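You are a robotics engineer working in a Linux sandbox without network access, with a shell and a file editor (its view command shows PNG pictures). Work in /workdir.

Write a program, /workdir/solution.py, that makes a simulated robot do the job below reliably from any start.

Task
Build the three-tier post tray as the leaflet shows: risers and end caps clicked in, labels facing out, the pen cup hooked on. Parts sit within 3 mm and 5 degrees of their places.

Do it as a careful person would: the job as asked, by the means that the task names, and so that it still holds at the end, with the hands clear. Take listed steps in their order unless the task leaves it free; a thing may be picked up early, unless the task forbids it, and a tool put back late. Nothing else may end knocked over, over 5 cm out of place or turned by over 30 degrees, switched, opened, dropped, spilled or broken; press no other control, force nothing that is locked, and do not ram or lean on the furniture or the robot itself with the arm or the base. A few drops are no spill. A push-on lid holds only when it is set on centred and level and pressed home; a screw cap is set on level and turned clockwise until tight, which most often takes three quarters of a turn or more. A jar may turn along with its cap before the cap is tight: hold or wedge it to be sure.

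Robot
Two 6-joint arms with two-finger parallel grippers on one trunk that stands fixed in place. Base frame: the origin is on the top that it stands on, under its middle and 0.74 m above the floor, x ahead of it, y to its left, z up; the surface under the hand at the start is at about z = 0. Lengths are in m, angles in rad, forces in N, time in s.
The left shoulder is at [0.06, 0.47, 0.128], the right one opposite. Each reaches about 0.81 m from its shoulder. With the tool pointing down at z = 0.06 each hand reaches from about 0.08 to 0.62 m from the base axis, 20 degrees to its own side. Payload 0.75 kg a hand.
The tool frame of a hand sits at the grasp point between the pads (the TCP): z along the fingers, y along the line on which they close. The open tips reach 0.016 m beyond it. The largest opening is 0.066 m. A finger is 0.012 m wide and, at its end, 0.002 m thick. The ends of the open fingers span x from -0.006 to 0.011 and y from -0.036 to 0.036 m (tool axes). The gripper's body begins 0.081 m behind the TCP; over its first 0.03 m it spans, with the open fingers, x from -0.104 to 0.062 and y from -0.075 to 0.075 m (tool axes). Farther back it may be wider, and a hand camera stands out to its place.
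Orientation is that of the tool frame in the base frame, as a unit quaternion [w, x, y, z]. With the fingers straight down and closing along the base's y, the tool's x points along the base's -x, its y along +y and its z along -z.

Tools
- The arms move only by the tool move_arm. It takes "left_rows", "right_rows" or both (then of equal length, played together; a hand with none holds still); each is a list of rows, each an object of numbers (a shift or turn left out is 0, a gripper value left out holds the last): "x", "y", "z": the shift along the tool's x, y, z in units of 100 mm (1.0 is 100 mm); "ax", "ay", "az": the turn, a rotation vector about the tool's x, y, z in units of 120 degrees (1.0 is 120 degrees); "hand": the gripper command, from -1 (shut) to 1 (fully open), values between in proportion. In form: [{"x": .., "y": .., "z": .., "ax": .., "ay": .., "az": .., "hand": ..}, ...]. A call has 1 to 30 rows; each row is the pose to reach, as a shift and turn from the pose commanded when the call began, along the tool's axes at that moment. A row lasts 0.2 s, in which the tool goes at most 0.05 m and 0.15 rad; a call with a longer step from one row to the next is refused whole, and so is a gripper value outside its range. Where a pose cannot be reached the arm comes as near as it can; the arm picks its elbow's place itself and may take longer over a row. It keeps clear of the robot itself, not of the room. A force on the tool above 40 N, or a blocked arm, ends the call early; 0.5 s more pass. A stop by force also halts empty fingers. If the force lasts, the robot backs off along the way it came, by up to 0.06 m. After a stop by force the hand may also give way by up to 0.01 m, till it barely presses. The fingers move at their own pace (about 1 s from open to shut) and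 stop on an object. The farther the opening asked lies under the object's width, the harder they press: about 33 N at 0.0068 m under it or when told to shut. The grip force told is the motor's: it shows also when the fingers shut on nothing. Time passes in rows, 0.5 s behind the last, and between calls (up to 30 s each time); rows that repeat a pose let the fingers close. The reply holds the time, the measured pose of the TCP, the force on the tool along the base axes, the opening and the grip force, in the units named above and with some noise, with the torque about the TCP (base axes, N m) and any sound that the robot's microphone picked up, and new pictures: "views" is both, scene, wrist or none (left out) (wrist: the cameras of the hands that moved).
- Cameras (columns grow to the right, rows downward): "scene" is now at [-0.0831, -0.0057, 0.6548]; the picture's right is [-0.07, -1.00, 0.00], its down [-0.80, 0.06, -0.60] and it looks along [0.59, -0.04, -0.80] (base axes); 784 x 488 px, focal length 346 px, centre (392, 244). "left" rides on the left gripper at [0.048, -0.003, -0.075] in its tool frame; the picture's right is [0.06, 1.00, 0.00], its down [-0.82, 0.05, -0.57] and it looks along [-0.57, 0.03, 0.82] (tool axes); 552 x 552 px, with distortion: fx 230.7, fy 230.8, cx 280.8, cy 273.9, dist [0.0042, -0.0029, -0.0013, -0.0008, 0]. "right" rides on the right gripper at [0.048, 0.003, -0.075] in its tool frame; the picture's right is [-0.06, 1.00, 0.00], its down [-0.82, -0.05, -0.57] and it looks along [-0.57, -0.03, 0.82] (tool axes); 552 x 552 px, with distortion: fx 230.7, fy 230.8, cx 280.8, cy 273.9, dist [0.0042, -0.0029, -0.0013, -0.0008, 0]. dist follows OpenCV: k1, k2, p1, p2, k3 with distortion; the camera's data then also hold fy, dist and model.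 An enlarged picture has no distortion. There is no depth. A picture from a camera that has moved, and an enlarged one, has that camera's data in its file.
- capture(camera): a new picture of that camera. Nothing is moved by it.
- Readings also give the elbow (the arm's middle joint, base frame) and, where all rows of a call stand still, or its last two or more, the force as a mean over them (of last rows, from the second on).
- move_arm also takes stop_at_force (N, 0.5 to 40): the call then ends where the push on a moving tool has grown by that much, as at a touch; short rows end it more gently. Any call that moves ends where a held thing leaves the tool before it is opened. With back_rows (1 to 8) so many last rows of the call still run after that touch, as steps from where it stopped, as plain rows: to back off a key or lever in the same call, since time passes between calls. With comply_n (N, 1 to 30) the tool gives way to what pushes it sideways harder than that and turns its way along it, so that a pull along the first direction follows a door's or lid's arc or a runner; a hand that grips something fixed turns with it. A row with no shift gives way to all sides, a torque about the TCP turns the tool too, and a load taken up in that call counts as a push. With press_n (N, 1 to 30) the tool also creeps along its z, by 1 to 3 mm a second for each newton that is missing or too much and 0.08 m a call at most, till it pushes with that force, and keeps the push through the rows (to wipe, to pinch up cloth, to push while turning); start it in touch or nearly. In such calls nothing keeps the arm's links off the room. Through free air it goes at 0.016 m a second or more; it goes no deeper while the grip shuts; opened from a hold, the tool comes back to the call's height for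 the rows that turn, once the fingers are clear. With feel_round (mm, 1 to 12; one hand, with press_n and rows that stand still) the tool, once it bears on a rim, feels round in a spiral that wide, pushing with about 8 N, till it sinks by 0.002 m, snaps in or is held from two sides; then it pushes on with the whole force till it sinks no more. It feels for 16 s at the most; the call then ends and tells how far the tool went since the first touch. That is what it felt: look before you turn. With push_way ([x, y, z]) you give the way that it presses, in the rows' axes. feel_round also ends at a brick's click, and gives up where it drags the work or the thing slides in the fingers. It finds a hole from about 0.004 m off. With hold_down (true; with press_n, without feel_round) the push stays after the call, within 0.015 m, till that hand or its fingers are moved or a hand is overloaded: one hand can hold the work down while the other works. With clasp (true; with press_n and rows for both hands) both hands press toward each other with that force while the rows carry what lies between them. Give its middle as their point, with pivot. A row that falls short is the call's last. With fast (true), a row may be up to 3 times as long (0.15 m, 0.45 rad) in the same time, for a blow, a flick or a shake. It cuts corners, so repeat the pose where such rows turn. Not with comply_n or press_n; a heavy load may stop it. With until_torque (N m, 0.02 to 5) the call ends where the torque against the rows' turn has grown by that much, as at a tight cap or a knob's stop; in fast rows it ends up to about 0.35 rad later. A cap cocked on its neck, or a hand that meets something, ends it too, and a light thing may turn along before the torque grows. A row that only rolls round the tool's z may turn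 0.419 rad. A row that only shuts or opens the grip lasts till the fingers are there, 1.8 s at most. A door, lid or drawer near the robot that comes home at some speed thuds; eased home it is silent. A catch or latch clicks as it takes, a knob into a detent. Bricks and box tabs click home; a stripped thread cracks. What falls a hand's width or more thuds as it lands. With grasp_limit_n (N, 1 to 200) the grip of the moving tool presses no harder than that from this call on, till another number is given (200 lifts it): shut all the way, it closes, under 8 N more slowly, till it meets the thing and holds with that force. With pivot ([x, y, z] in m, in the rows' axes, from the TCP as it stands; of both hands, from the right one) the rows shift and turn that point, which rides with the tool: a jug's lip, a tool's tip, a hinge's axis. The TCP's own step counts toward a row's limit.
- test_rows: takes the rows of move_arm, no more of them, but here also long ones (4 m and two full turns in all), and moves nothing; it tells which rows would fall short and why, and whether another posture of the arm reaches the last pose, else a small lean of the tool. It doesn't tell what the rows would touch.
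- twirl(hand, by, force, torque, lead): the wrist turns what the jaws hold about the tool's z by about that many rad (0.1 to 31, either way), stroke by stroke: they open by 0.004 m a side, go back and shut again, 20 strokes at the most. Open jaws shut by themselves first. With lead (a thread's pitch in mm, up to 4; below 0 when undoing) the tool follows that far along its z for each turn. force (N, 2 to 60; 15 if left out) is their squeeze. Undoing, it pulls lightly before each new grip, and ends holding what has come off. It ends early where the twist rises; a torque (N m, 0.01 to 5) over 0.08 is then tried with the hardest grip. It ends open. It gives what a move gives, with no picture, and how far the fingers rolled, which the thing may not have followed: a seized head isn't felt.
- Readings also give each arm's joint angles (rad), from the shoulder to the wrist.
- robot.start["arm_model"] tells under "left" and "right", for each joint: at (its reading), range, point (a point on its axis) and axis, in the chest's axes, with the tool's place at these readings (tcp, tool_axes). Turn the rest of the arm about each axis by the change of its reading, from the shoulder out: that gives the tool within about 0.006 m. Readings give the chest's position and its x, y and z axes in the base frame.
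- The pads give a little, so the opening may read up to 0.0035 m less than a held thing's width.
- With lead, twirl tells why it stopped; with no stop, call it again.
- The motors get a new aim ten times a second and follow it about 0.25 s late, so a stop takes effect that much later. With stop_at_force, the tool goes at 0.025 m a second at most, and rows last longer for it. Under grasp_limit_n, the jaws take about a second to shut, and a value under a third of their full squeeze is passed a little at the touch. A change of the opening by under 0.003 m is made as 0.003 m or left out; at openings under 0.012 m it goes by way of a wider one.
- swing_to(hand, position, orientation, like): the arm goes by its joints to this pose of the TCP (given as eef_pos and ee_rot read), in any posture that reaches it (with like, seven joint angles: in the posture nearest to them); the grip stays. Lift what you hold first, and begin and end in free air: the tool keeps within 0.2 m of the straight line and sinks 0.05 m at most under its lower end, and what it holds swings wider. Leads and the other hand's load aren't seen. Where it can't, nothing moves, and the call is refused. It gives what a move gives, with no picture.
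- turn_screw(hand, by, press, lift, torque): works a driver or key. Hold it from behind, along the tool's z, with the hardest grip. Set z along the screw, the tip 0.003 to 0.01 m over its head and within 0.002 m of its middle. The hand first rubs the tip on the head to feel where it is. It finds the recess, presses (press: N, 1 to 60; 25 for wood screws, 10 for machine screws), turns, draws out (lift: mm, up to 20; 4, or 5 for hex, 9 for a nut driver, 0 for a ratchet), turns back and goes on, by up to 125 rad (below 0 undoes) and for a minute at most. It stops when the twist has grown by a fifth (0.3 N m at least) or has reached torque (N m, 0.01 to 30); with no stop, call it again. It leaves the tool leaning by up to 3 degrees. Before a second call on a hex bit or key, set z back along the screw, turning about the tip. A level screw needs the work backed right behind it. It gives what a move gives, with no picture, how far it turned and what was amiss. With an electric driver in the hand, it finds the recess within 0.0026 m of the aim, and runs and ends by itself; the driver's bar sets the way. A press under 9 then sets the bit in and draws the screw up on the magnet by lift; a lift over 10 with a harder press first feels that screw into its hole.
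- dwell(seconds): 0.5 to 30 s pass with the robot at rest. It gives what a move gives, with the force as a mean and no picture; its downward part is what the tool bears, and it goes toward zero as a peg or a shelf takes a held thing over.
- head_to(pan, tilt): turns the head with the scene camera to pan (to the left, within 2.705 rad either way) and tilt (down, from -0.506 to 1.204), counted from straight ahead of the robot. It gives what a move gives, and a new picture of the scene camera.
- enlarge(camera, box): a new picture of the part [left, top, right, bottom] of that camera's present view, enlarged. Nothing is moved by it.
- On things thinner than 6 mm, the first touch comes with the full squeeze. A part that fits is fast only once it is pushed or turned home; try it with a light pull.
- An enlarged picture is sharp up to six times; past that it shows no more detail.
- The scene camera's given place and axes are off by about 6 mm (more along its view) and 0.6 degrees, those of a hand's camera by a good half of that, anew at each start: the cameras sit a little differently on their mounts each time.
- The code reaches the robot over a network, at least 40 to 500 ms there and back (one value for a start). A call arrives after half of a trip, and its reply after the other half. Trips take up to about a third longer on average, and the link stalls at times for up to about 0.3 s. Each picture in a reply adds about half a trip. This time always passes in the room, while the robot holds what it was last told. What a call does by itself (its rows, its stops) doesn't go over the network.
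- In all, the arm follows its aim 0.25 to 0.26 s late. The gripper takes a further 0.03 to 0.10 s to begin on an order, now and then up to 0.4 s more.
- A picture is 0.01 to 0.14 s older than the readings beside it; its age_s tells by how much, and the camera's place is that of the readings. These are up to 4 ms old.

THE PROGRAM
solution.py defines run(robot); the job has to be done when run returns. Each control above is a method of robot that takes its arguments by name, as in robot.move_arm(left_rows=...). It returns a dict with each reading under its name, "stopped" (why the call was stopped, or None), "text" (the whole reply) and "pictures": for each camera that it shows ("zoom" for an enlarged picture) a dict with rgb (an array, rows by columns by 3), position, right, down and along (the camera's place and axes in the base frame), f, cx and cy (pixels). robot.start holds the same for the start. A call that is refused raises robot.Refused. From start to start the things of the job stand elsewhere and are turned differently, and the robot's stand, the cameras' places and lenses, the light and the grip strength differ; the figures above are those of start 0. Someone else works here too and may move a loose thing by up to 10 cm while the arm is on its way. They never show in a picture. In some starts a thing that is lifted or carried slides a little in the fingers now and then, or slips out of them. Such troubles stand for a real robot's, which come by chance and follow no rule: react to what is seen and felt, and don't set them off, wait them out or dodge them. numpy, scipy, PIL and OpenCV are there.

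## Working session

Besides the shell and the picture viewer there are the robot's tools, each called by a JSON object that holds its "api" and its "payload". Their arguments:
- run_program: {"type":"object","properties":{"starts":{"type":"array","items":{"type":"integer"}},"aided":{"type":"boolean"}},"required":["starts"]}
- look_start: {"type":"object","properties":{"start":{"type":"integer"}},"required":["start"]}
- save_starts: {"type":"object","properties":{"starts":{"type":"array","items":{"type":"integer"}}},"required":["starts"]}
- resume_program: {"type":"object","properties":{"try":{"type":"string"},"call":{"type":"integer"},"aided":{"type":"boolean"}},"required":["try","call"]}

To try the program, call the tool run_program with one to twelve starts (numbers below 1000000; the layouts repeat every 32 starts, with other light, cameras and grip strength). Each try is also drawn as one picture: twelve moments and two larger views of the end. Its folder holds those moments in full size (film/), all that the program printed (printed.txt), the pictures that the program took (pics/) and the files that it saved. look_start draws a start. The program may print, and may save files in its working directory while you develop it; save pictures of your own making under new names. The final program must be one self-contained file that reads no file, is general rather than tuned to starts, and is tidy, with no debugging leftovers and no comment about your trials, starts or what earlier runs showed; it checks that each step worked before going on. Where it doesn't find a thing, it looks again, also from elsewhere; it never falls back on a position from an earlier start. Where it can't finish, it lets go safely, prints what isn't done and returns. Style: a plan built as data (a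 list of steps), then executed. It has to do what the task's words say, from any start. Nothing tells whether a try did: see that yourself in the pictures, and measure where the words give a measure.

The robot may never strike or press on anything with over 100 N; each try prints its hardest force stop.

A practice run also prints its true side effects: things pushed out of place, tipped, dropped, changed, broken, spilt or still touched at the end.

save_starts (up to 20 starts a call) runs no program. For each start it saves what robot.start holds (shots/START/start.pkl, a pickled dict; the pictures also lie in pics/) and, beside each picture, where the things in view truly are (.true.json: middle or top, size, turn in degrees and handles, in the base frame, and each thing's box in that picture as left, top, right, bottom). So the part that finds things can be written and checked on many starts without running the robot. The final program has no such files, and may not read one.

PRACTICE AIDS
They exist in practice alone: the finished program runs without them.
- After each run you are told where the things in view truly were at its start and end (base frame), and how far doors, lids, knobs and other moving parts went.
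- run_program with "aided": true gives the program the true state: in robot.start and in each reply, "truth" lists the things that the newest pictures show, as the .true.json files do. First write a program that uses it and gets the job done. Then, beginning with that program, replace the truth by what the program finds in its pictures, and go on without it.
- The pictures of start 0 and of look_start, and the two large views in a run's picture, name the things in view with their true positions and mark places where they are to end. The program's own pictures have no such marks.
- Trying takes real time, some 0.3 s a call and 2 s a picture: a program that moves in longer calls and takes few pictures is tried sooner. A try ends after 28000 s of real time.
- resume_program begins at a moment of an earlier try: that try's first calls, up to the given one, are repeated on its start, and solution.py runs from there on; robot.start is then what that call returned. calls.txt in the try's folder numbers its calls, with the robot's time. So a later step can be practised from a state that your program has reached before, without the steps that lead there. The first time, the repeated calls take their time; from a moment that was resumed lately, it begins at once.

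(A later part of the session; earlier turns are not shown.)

View /workdir/pics/m0.png

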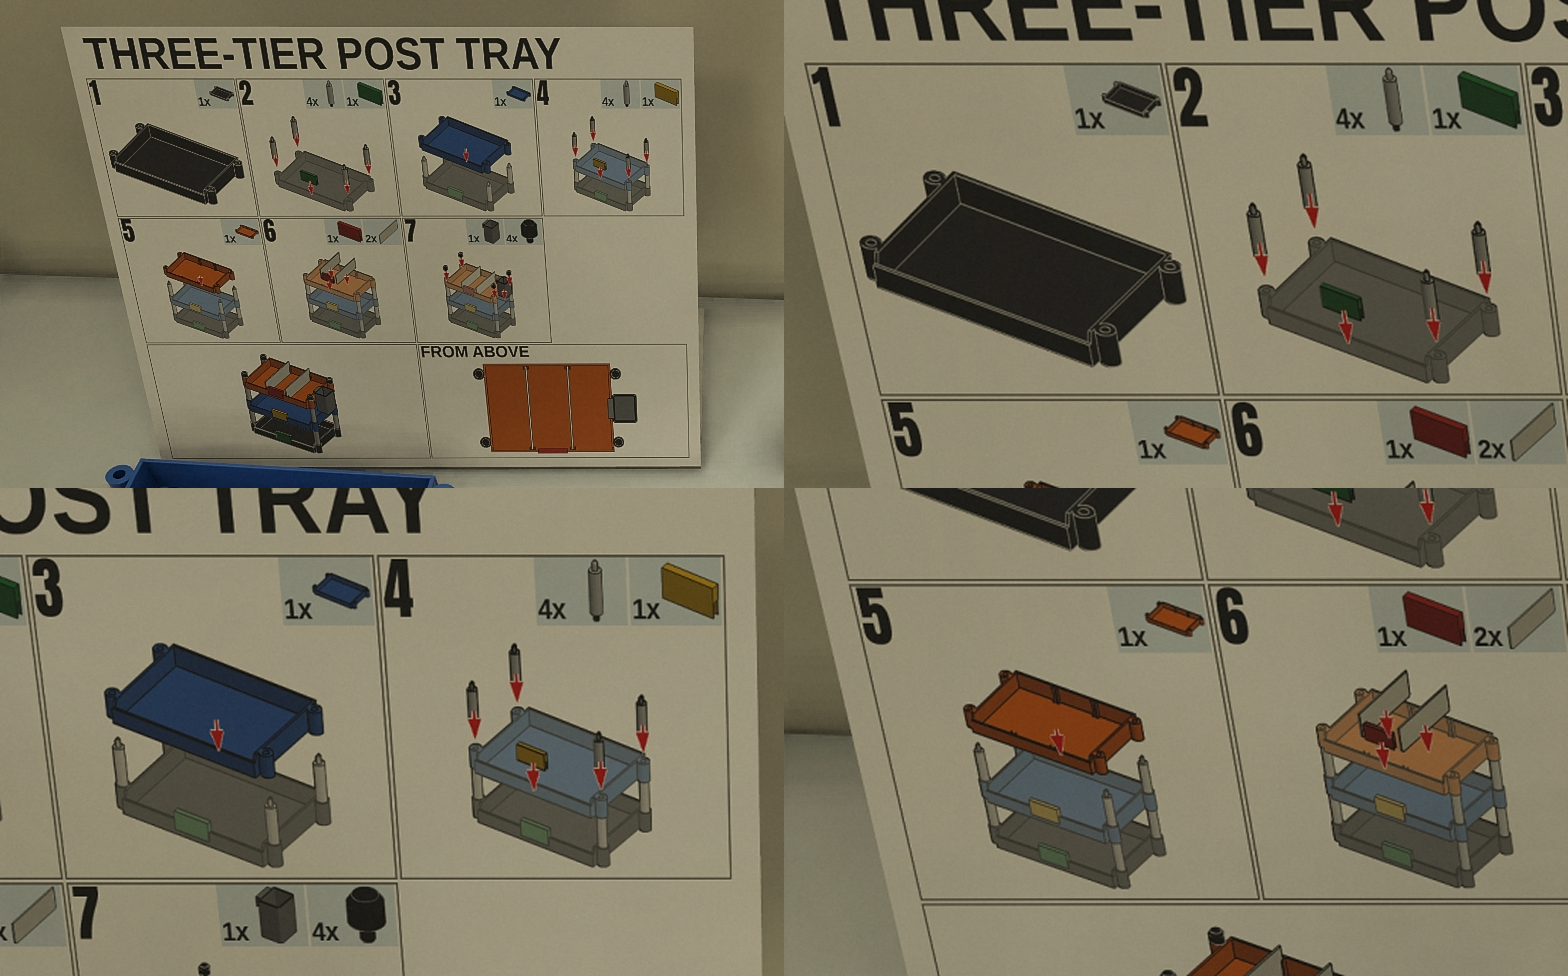

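View /workdir/pics/m1.png

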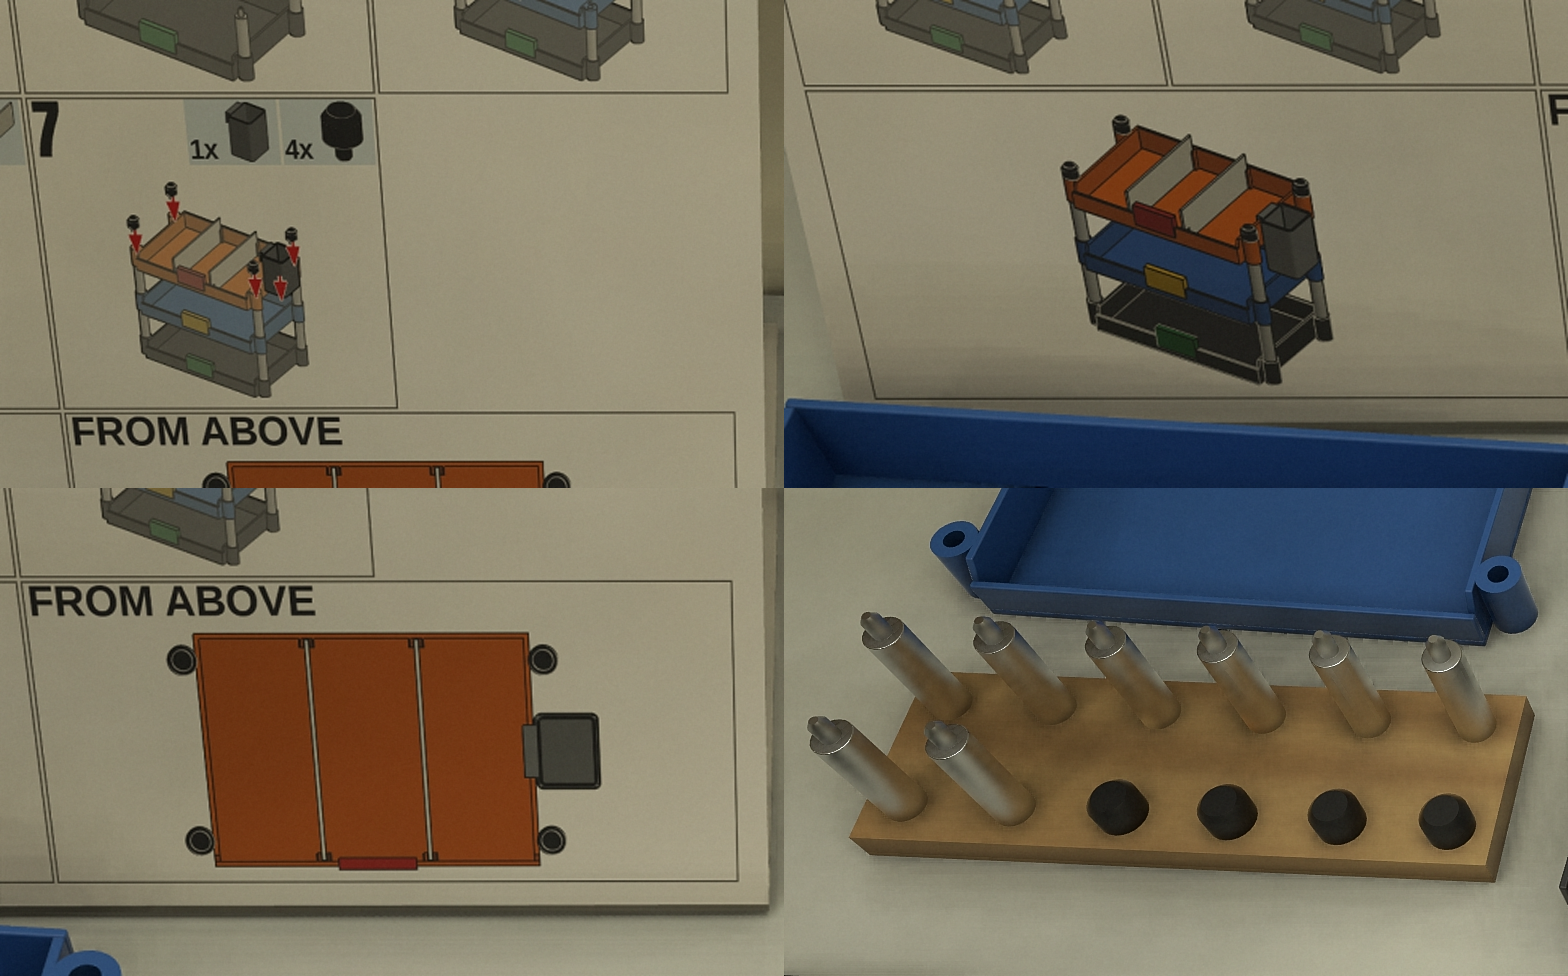

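View /workdir/pics/m2.png

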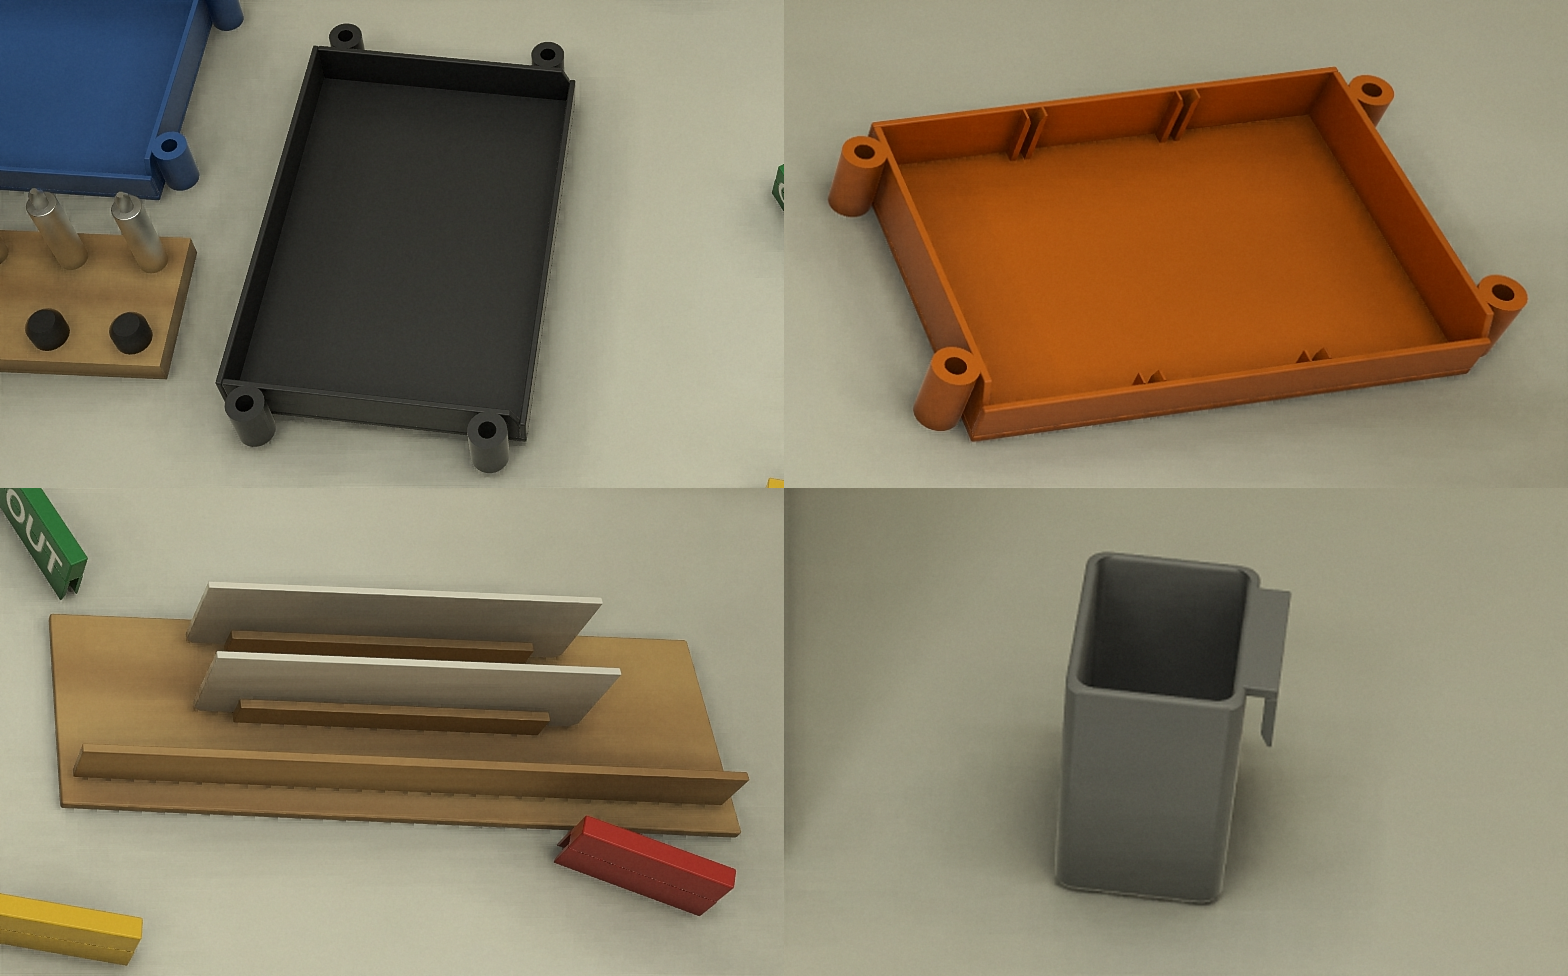

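View /workdir/runs/002_start4/film.png

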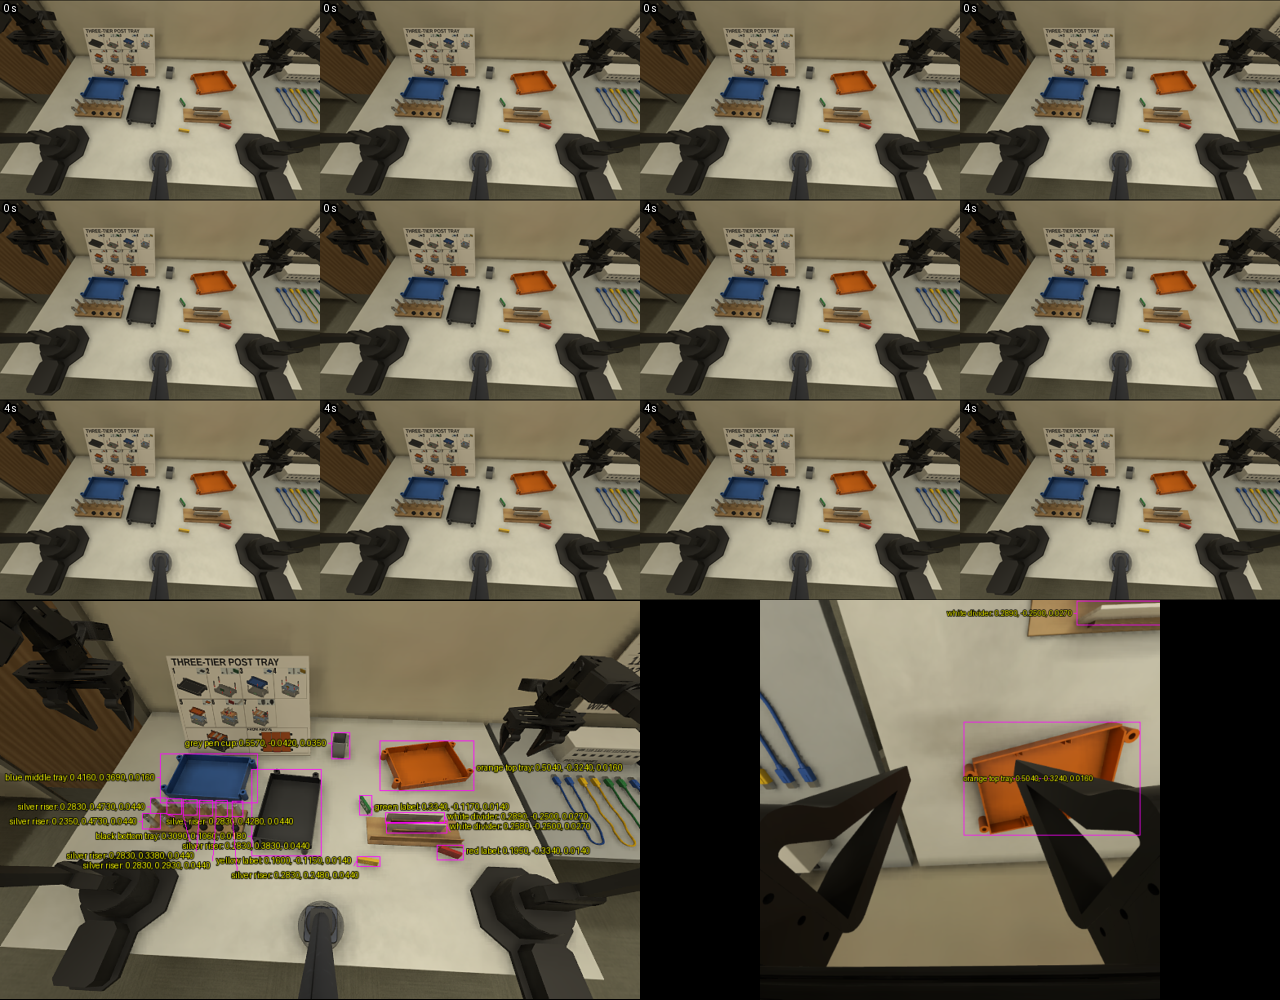

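```bash
cd /workdir; python3 -c "
import json,pickle
for s in range(16):
    T={}
    for c in ['scene','left','right']:
        for t in json.load(open(f'shots/{s}/pics/000_{c}.true.json'))['things']:
            T[(t['name'],tuple(t['centre']))]=t
    st=pickle.load(open(f'shots/{s}/start.pkl','rb'))
    print(s,'L',st['left_eef_pos'],'R',st['right_eef_pos'],st['head pan, tilt'],st['scene']['position'],st['scene']['f'],st['left']['f'],st['left']['cx'],st['left']['cy'],st['right']['f'],st['left']['dist'], st['chest position'])
    o=[]
    seen=set()
    for (n,c),t in T.items():
        if n in seen: continue
        seen.add(n)
        o.append('%s %.3f %.3f %.3f %d'%(n.split()[0][:4]+n.split()[-1][:3],c[0],c[1],c[2],t['yaw']))
    print('   ',' | '.join(o))
from PIL import Image
for b in range(2,4):
    W=Image.new('RGB',(784*2,488*2))
    for i in range(4):
        W.paste(Image.open(f'shots/{b*4+i}/pics/000_scene.png'),((i%2)*784,(i//2)*488))
    W.save(f'pics/m{b}.png')
"
```

```text
Traceback (most recent call last):
  File "<string>", line 9, in <module>
    print(s,'L',st['left_eef_pos'],'R',st['right_eef_pos'],st['head pan, tilt'],st['scene']['position'],st['scene']['f'],st['left']['f'],st['left']['cx'],st['left']['cy'],st['right']['f'],st['left']['dist'], st['chest position'])
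                                                                                ~~^^^^^^^^^
KeyError: 'scene'
```

View /workdir/pics/m2.png

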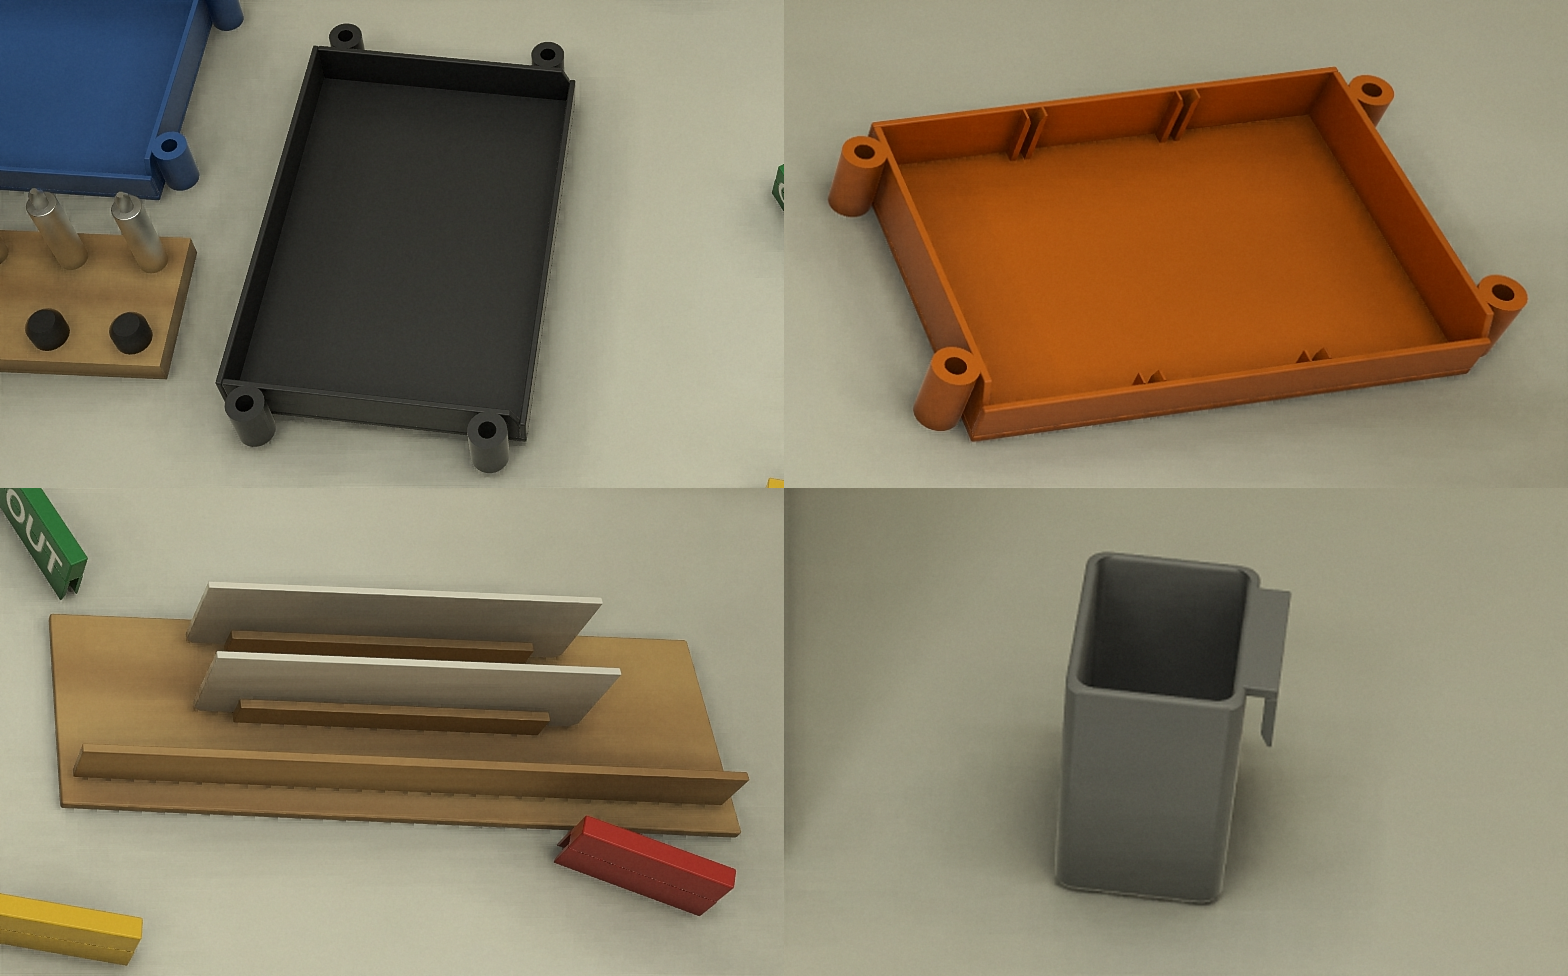

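View /workdir/pics/m3.png

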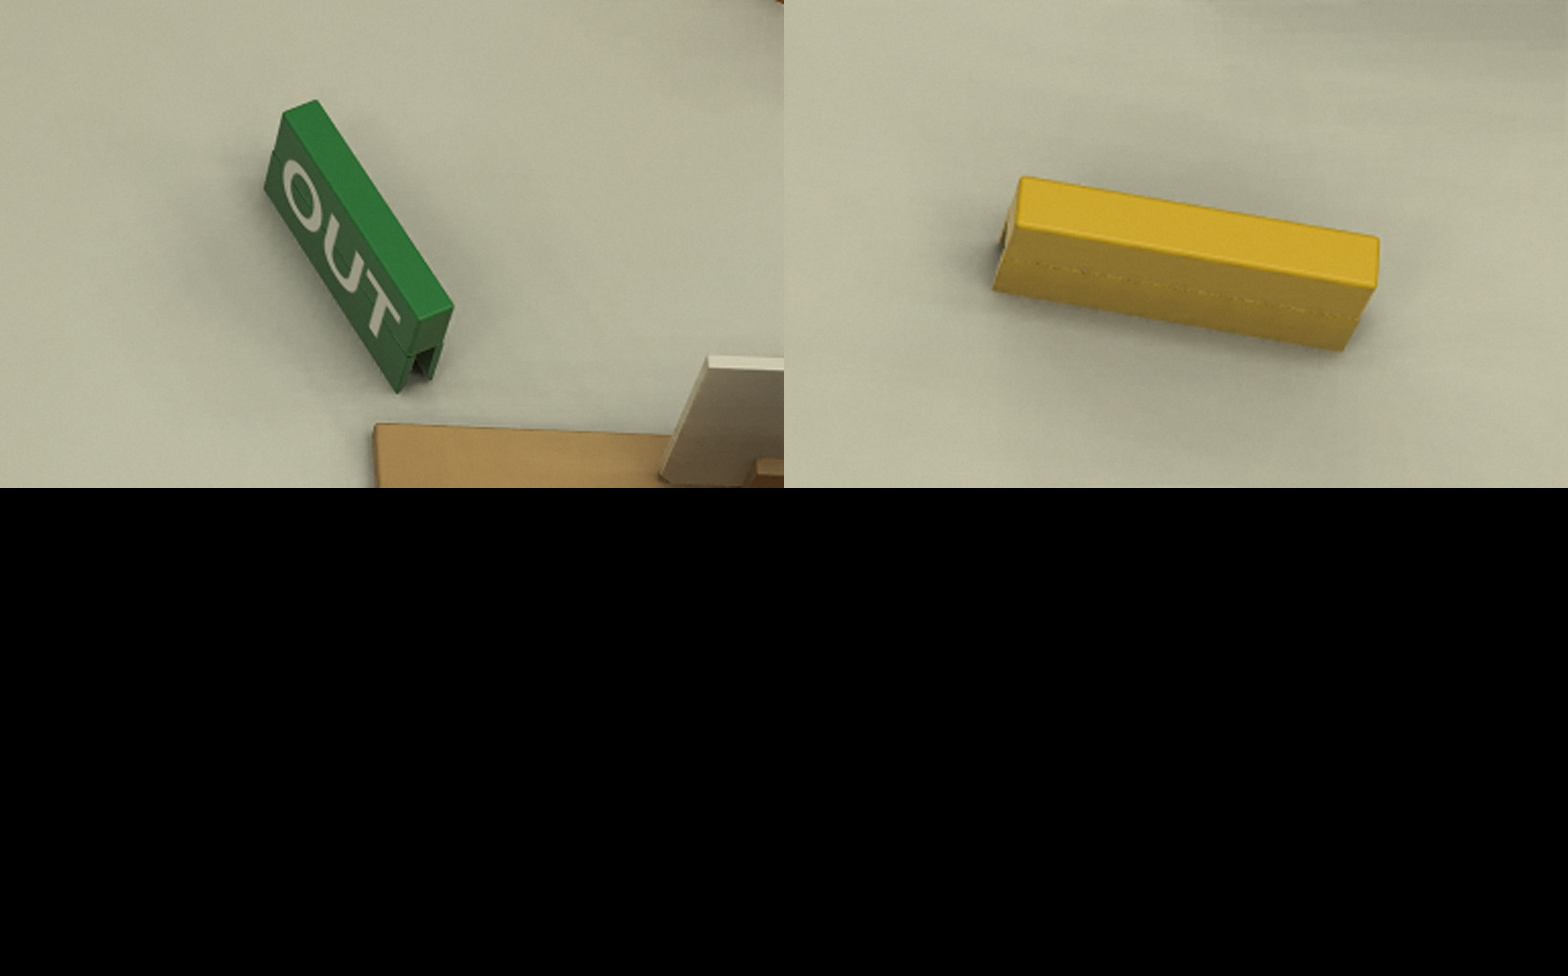

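```bash
cd /workdir; python3 -c "
import json,pickle
for s in range(16):
    T={}
    for c in ['scene','left','right']:
        for t in json.load(open(f'shots/{s}/pics/000_{c}.true.json'))['things']:
            T[(t['name'],tuple(t['centre']))]=t
    st=pickle.load(open(f'shots/{s}/start.pkl','rb'));P=st['pictures']
    print(s,'L',st['left_eef_pos'],'R',st['right_eef_pos'],st['head pan, tilt'],P['scene']['position'],P['scene']['f'],P['left']['f'],P['left']['cx'],P['left']['cy'],P['right']['f'])
    o=[]
    seen=set()
    for (n,c),t in T.items():
        if n in seen: continue
        seen.add(n)
        o.append('%s %.3f %.3f %d'%(n.split()[0][:4]+n.split()[-1][:3],c[0],c[1],t['yaw']))
    print('   ',' | '.join(o))
from PIL import Image
W=Image.new('RGB',(600*3,373*3))
for i in range(8):
    W.paste(Image.open(f'shots/{8+i}/pics/000_scene.png').resize((600,373)),((i%3)*600,(i//3)*373))
W.save(f'pics/m2.png')
"
```

```text
0 L [0.4375, 0.3185, 0.2109] R [0.3435, -0.0736, 0.2096] [-0.075, 0.934] [-0.0831 -0.0057  0.6548] 345.5 230.7 280.8 273.9 230.7
    blactra 0.293 0.023 178 | bluetra 0.410 0.292 -82 | orantra 0.442 -0.351 -94 | greelab 0.172 -0.171 -176 | yelllab 0.333 -0.111 -146 | redlab 0.168 -0.274 -170 | whitdiv 0.258 -0.350 0 | greycup 0.480 -0.159 25 | silvris 0.283 0.373 -90
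1 L [0.3125, 0.4842, 0.2878] R [0.2863, 0.0115, 0.2083] [0.127, 1.031] [-0.0899  0.0091  0.6476] 397.0 230.7 280.8 273.9 230.7
    blactra 0.309 0.105 -90 | bluetra 0.416 0.435 -90 | orantra 0.515 -0.288 103 | greelab 0.152 -0.278 -117 | yelllab 0.509 -0.087 165 | redlab 0.184 -0.043 110 | whitdiv 0.258 -0.200 0 | greycup 0.437 0.124 -85 | silvris 0.283 0.523 -90
2 L [0.2937, 0.1982, 0.2605] R [0.3389, -0.0909, 0.2107] [0.026, 1.011] [-0.0879  0.0018  0.6491] 301.2 230.7 280.8 273.9 230.7
    blactra 0.281 -0.029 -35 | bluetra 0.409 0.274 -88 | orantra 0.567 -0.374 166 | greelab 0.136 -0.314 8 | yelllab 0.334 -0.229 -108 | redlab 0.381 -0.217 -118 | whitdiv 0.258 -0.350 0 | greycup 0.484 -0.148 -4 | silvris 0.283 0.373 -90
3 L [0.3365, 0.2488, 0.2757] R [0.3953, -0.4692, 0.2691] [-0.082, 0.899] [-0.0811 -0.0065  0.6575] 350.3 230.7 280.8 273.9 230.7
    blactra 0.290 -0.050 -91 | bluetra 0.422 0.267 -88 | orantra 0.511 -0.348 24 | greelab 0.170 -0.374 140 | yelllab 0.154 -0.131 52 | redlab 0.182 -0.510 40 | whitdiv 0.258 -0.350 0 | greycup 0.471 -0.087 -82 | silvris 0.283 0.373 -90
4 L [0.2836, 0.4069, 0.3396] R [0.3947, -0.4689, 0.2018] [0.042, 0.979] [-0.0858  0.0031  0.6514] 311.6 230.7 280.8 273.9 230.7
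    blactra 0.309 0.106 -4 | bluetra 0.416 0.369 -92 | orantra 0.504 -0.324 -78 | greelab 0.334 -0.117 -153 | yelllab 0.160 -0.115 82 | redlab 0.195 -0.334 69 | whitdiv 0.258 -0.250 0 | greycup 0.557 -0.042 84 | silvris 0.283 0.473 -90
5 L [0.4333, 0.3304, 0.2105] R [0.3406, -0.0824, 0.2088] [-0.024, 0.894] [-0.0805 -0.0019  0.6579] 374.6 230.7 280.8 273.9 230.7
    blactra 0.320 -0.073 -93 | bluetra 0.411 0.269 -89 | orantra 0.481 -0.427 -62 | greelab 0.162 -0.356 -16 | yelllab 0.185 -0.113 -70 | redlab 0.159 -0.198 -98 | whitdiv 0.258 -0.350 0 | greycup 0.509 -0.128 -153 | silvris 0.283 0.373 -90
6 L [0.3288, 0.2581, 0.2734] R [0.3461, -0.06, 0.2092] [-0.061, 0.833] [-0.0772 -0.0051  0.663 ] 324.4 230.7 280.8 273.9 230.7
    blactra 0.290 0.057 71 | bluetra 0.424 0.382 -87 | orantra 0.510 -0.297 176 | greelab 0.149 -0.161 -83 | yelllab 0.184 -0.397 160 | redlab 0.387 -0.137 57 | whitdiv 0.258 -0.250 0 | greycup 0.465 -0.140 -24 | silvris 0.283 0.473 -90
7 L [0.2938, 0.2985, 0.305] R [0.2855, -0.0267, 0.2096] [0.017, 0.962] [-0.0847  0.0012  0.6527] 399.7 230.7 280.8 273.9 230.7
    blactra 0.289 0.061 -94 | bluetra 0.400 0.394 -87 | orantra 0.526 -0.255 20 | greelab 0.236 -0.393 -14 | yelllab 0.129 -0.265 15 | redlab 0.435 -0.109 -174 | whitdiv 0.258 -0.250 0 | greycup 0.552 -0.067 146 | silvris 0.283 0.473 -90
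8 L [0.3244, 0.2642, 0.2447] R [0.34, -0.0903, 0.2501] [-0.147, 0.991] [-0.0874 -0.0108  0.6505] 330.3 230.7 280.8 273.9 230.7
    blactra 0.238 -0.053 -177 | bluetra 0.405 0.313 -87 | orantra 0.496 -0.333 153 | greelab 0.187 -0.512 72 | yelllab 0.501 -0.143 38 | redlab 0.164 -0.283 74 | whitdiv 0.258 -0.350 0 | greycup 0.450 -0.011 -96 | silvris 0.283 0.373 -90
9 L [0.3244, 0.447, 0.2943] R [0.2865, -0.0035, 0.208] [0.136, 1.004] [-0.0881  0.0098  0.6496] 360.8 230.7 280.8 273.9 230.7
    blactra 0.320 0.061 -89 | bluetra 0.410 0.398 -81 | orantra 0.519 -0.292 131 | greelab 0.156 -0.368 -167 | yelllab 0.161 -0.229 -97 | redlab 0.187 0.050 32 | whitdiv 0.258 -0.250 0 | greycup 0.460 0.093 26 | silvris 0.283 0.473 -90
10 L [0.3126, 0.4472, 0.285] R [0.3942, -0.4693, 0.2017] [0.068, 1.045] [-0.0905  0.0047  0.6466] 383.1 230.7 280.8 273.9 230.7
    blactra 0.308 0.015 -93 | bluetra 0.412 0.304 -92 | orantra 0.532 -0.303 -99 | greelab 0.183 -0.295 11 | yelllab 0.167 -0.091 174 | redlab 0.468 -0.064 -30 | whitdiv 0.258 -0.250 0 | greycup 0.466 0.109 6 | silvris 0.283 0.473 -90
11 L [0.366, 0.2019, 0.2103] R [0.3354, -0.1025, 0.2095] [-0.019, 1.005] [-0.0875 -0.0014  0.6495] 355.8 230.7 280.8 273.9 230.7
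    blactra 0.296 -0.046 -89 | bluetra 0.422 0.247 -89 | orantra 0.527 -0.367 131 | greelab 0.139 -0.240 -62 | yelllab 0.194 -0.346 111 | redlab 0.165 -0.112 42 | whitdiv 0.258 -0.350 0 | greycup 0.446 -0.123 -164 | silvris 0.283 0.373 -90
12 L [0.3511, 0.4827, 0.3164] R [0.3942, -0.47, 0.202] [0.021, 0.934] [-0.0829  0.0016  0.6549] 303.2 230.7 280.8 273.9 230.7
    blactra 0.287 0.048 -91 | bluetra 0.370 0.362 -93 | orantra 0.457 -0.297 167 | greelab 0.110 -0.089 -31 | yelllab 0.087 -0.350 -157 | redlab 0.462 -0.057 -61 | whitdiv 0.208 -0.250 0 | greycup 0.423 0.131 -151 | silvris 0.233 0.473 -90
13 L [0.3105, 0.4853, 0.2395] R [0.3942, -0.47, 0.2013] [0.23, 1.199] [-0.1034  0.0133  0.6368] 324.3 230.7 280.8 273.9 230.7
    blactra 0.235 0.091 86 | bluetra 0.362 0.397 -90 | orantra 0.440 -0.268 77 | greelab 0.181 -0.381 34 | yelllab 0.089 -0.297 155 | redlab 0.081 -0.188 75 | whitdiv 0.208 -0.200 0 | greycup 0.478 -0.054 112 | silvris 0.233 0.523 -90
14 L [0.3284, 0.1276, 0.2097] R [0.3379, -0.0946, 0.2088] [-0.054, 1.08] [-0.0929 -0.0037  0.6441] 387.9 230.7 280.8 273.9 230.7
    blactra 0.285 -0.042 -90 | bluetra 0.416 0.256 -89 | orantra 0.488 -0.382 73 | greelab 0.165 -0.186 -101 | yelllab 0.176 -0.366 36 | redlab 0.180 -0.306 100 | whitdiv 0.258 -0.350 0 | greycup 0.495 -0.159 158 | silvris 0.283 0.373 -90
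15 L [0.2883, 0.3041, 0.3271] R [0.3485, -0.0362, 0.2082] [0.016, 0.986] [-0.0863  0.0011  0.6508] 328.2 230.7 280.8 273.9 230.7
    blactra 0.293 0.006 -98 | bluetra 0.399 0.316 -88 | orantra 0.558 -0.174 -166 | greelab 0.182 -0.351 149 | yelllab 0.162 -0.191 75 | redlab 0.189 -0.175 71 | whitdiv 0.258 -0.300 0 | greycup 0.453 0.026 -83 | silvris 0.283 0.423 -90
```

View /workdir/pics/m2.png

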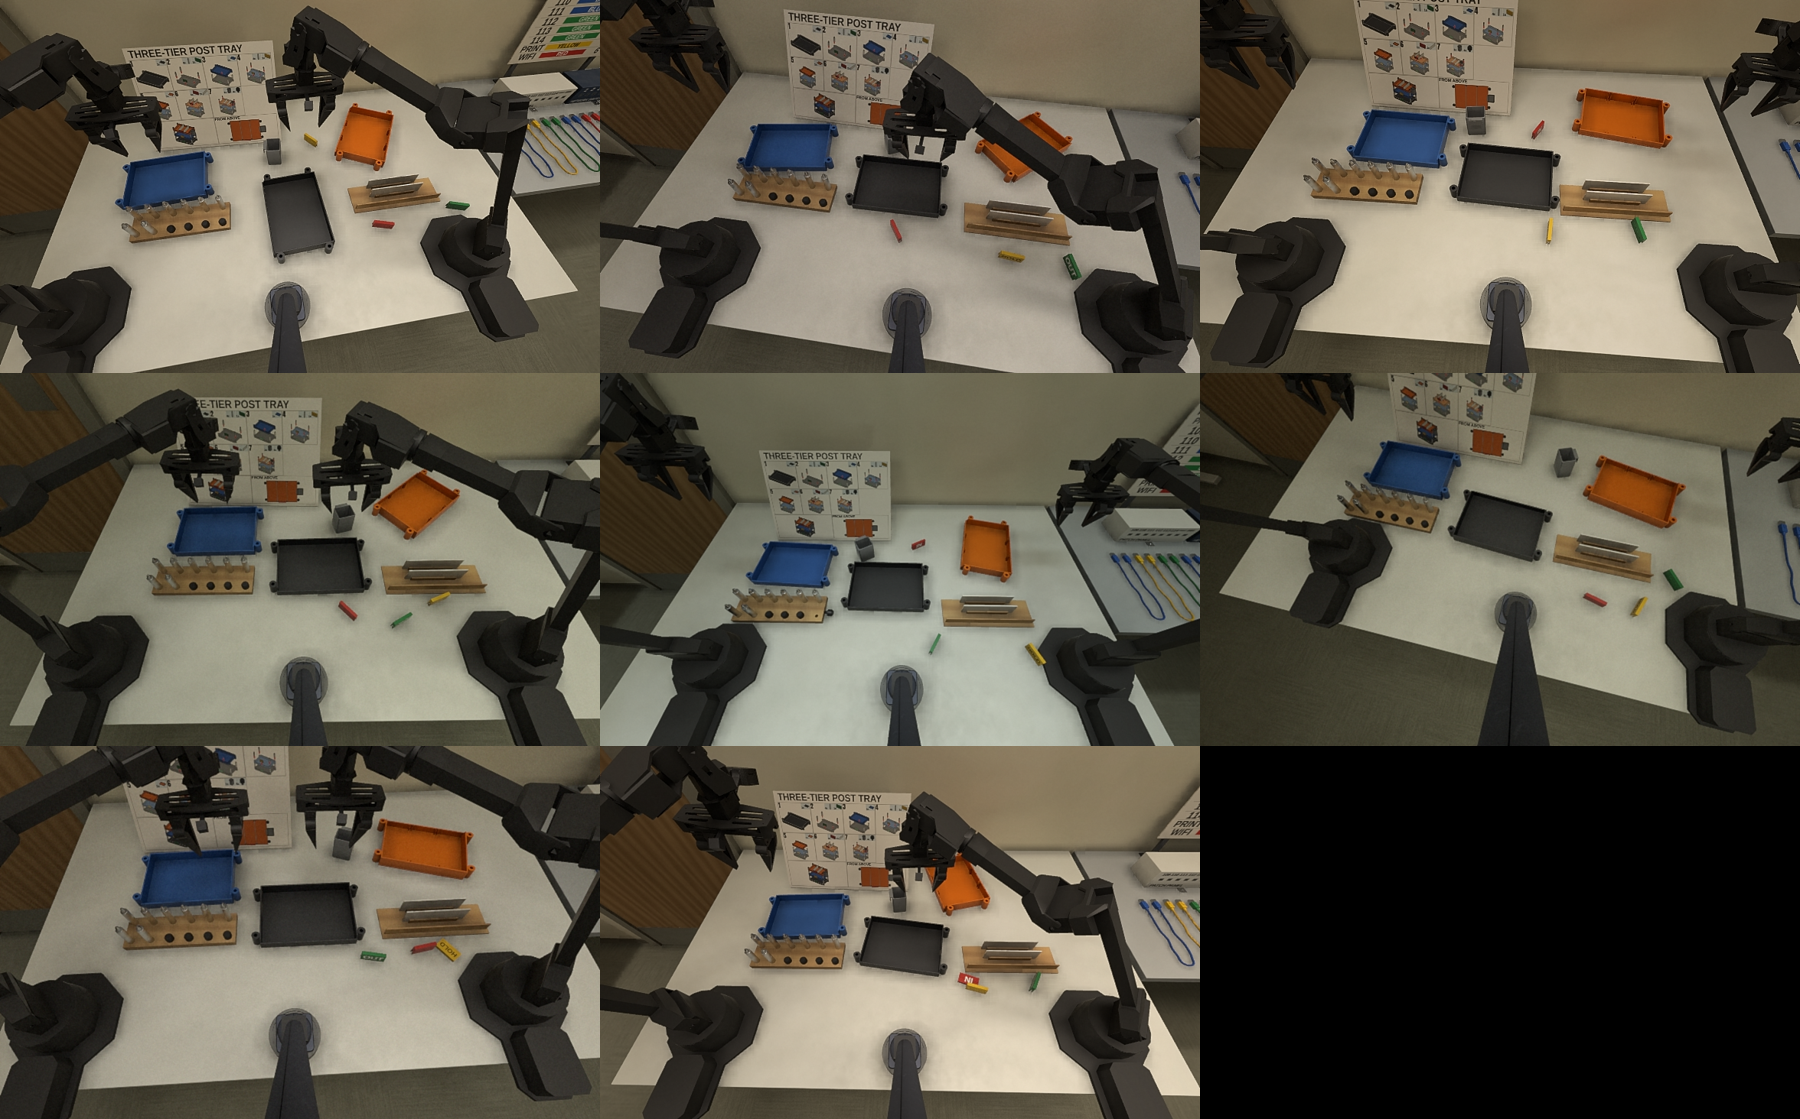

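```bash
cd /workdir; python3 -c "
import json,pickle
for s in range(16):
    T={}
    for c in ['scene','left','right']:
        for t in json.load(open(f'shots/{s}/pics/000_{c}.true.json'))['things']:
            T[(t['name'],tuple(t['centre']))]=t
    for k,t in T.items():
        if t['tilt']!=0 or 'cap' in t['name']: print(s,t)
    print(s,len(T), set(tuple(t['size']) for t in T.values()))
from PIL import Image
W=Image.new('RGB',(800*2,400*2))
for i,(s,b) in enumerate([(12,(150,270,330,360)),(14,(450,230,630,320)),(15,(440,260,620,350)),(13,(480,230,660,320))]):
    W.paste(Image.open(f'shots/{s}/pics/000_scene.png').crop(b).resize((800,400),Image.BICUBIC),((i%2)*800,(i//2)*400))
W.save(f'pics/m2.png')
"
```

```text
0 16 {(0.264, 0.16, 0.035), (0.016, 0.016, 0.078), (0.054, 0.008, 0.028), (0.264, 0.16, 0.032), (0.052, 0.052, 0.07), (0.003, 0.152, 0.044)}
1 16 {(0.264, 0.16, 0.035), (0.016, 0.016, 0.078), (0.054, 0.008, 0.028), (0.264, 0.16, 0.032), (0.052, 0.052, 0.07), (0.003, 0.152, 0.044)}
2 16 {(0.264, 0.16, 0.035), (0.016, 0.016, 0.078), (0.054, 0.008, 0.028), (0.264, 0.16, 0.032), (0.052, 0.052, 0.07), (0.003, 0.152, 0.044)}
3 16 {(0.264, 0.16, 0.035), (0.016, 0.016, 0.078), (0.054, 0.008, 0.028), (0.264, 0.16, 0.032), (0.052, 0.052, 0.07), (0.003, 0.152, 0.044)}
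4 16 {(0.264, 0.16, 0.035), (0.016, 0.016, 0.078), (0.054, 0.008, 0.028), (0.264, 0.16, 0.032), (0.052, 0.052, 0.07), (0.003, 0.152, 0.044)}
5 16 {(0.264, 0.16, 0.035), (0.016, 0.016, 0.078), (0.054, 0.008, 0.028), (0.264, 0.16, 0.032), (0.052, 0.052, 0.07), (0.003, 0.152, 0.044)}
6 16 {(0.264, 0.16, 0.035), (0.016, 0.016, 0.078), (0.054, 0.008, 0.028), (0.264, 0.16, 0.032), (0.052, 0.052, 0.07), (0.003, 0.152, 0.044)}
7 16 {(0.264, 0.16, 0.035), (0.016, 0.016, 0.078), (0.054, 0.008, 0.028), (0.264, 0.16, 0.032), (0.052, 0.052, 0.07), (0.003, 0.152, 0.044)}
8 16 {(0.264, 0.16, 0.035), (0.016, 0.016, 0.078), (0.054, 0.008, 0.028), (0.264, 0.16, 0.032), (0.052, 0.052, 0.07), (0.003, 0.152, 0.044)}
9 16 {(0.264, 0.16, 0.035), (0.016, 0.016, 0.078), (0.054, 0.008, 0.028), (0.264, 0.16, 0.032), (0.052, 0.052, 0.07), (0.003, 0.152, 0.044)}
10 16 {(0.264, 0.16, 0.035), (0.016, 0.016, 0.078), (0.054, 0.008, 0.028), (0.264, 0.16, 0.032), (0.052, 0.052, 0.07), (0.003, 0.152, 0.044)}
11 16 {(0.264, 0.16, 0.035), (0.016, 0.016, 0.078), (0.054, 0.008, 0.028), (0.264, 0.16, 0.032), (0.052, 0.052, 0.07), (0.003, 0.152, 0.044)}
12 16 {(0.264, 0.16, 0.035), (0.016, 0.016, 0.078), (0.054, 0.008, 0.028), (0.264, 0.16, 0.032), (0.052, 0.052, 0.07), (0.003, 0.152, 0.044)}
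13 16 {(0.264, 0.16, 0.035), (0.016, 0.016, 0.078), (0.054, 0.008, 0.028), (0.264, 0.16, 0.032), (0.052, 0.052, 0.07), (0.003, 0.152, 0.044)}
14 {'name': 'yellow label', 'centre': [0.176, -0.366, 0.004], 'size': [0.054, 0.008, 0.028], 'yaw': 36.0, 'tilt': 90, 'foot_top_z': [0.0, 0.008]}
14 16 {(0.264, 0.16, 0.035), (0.016, 0.016, 0.078), (0.054, 0.008, 0.028), (0.264, 0.16, 0.032), (0.052, 0.052, 0.07), (0.003, 0.152, 0.044)}
15 {'name': 'red label', 'centre': [0.189, -0.175, 0.004], 'size': [0.054, 0.008, 0.028], 'yaw': 71.0, 'tilt': 90, 'foot_top_z': [0.0, 0.008]}
15 16 {(0.264, 0.16, 0.035), (0.016, 0.016, 0.078), (0.054, 0.008, 0.028), (0.264, 0.16, 0.032), (0.052, 0.052, 0.07), (0.003, 0.152, 0.044)}
```

View /workdir/pics/m2.png

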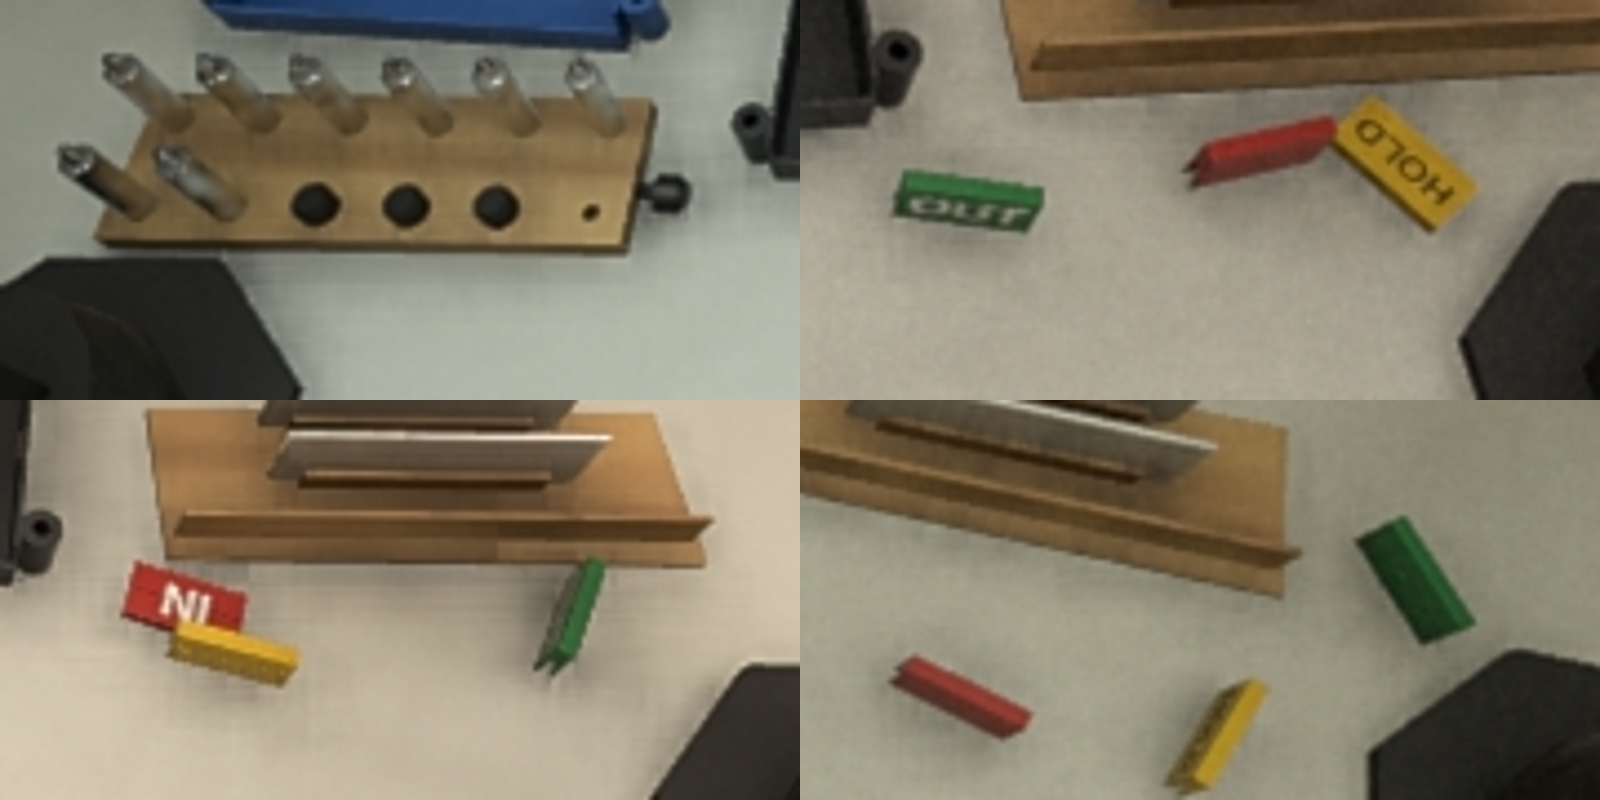

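{"api": "save_starts", "payload": {"starts": [16,17,18,19,20,21,22,23,24,25,26,27,28,29,30,31]}}

```text
shots/16: start.pkl, pics/000_scene.true.json, pics/000_right.true.json, pics/000_left.true.json
shots/17: start.pkl, pics/000_scene.true.json, pics/000_right.true.json, pics/000_left.true.json
shots/18: start.pkl, pics/000_scene.true.json, pics/000_right.true.json, pics/000_left.true.json
shots/19: start.pkl, pics/000_scene.true.json, pics/000_right.true.json, pics/000_left.true.json
shots/20: start.pkl, pics/000_scene.true.json, pics/000_right.true.json, pics/000_left.true.json
shots/21: start.pkl, pics/000_scene.true.json, pics/000_right.true.json, pics/000_left.true.json
shots/22: start.pkl, pics/000_scene.true.json, pics/000_right.true.json, pics/000_left.true.json
shots/23: start.pkl, pics/000_scene.true.json, pics/000_right.true.json, pics/000_left.true.json
shots/24: start.pkl, pics/000_scene.true.json, pics/000_right.true.json, pics/000_left.true.json
shots/25: start.pkl, pics/000_scene.true.json, pics/000_right.true.json, pics/000_left.true.json
shots/26: start.pkl, pics/000_scene.true.json, pics/000_right.true.json, pics/000_left.true.json
shots/27: start.pkl, pics/000_scene.true.json, pics/000_right.true.json, pics/000_left.true.json
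shots/28: start.pkl, pics/000_scene.true.json, pics/000_right.true.json, pics/000_left.true.json
shots/29: start.pkl, pics/000_scene.true.json, pics/000_right.true.json, pics/000_left.true.json
shots/30: start.pkl, pics/000_scene.true.json, pics/000_right.true.json, pics/000_left.true.json
shots/31: start.pkl, pics/000_scene.true.json, pics/000_right.true.json, pics/000_left.true.json
```

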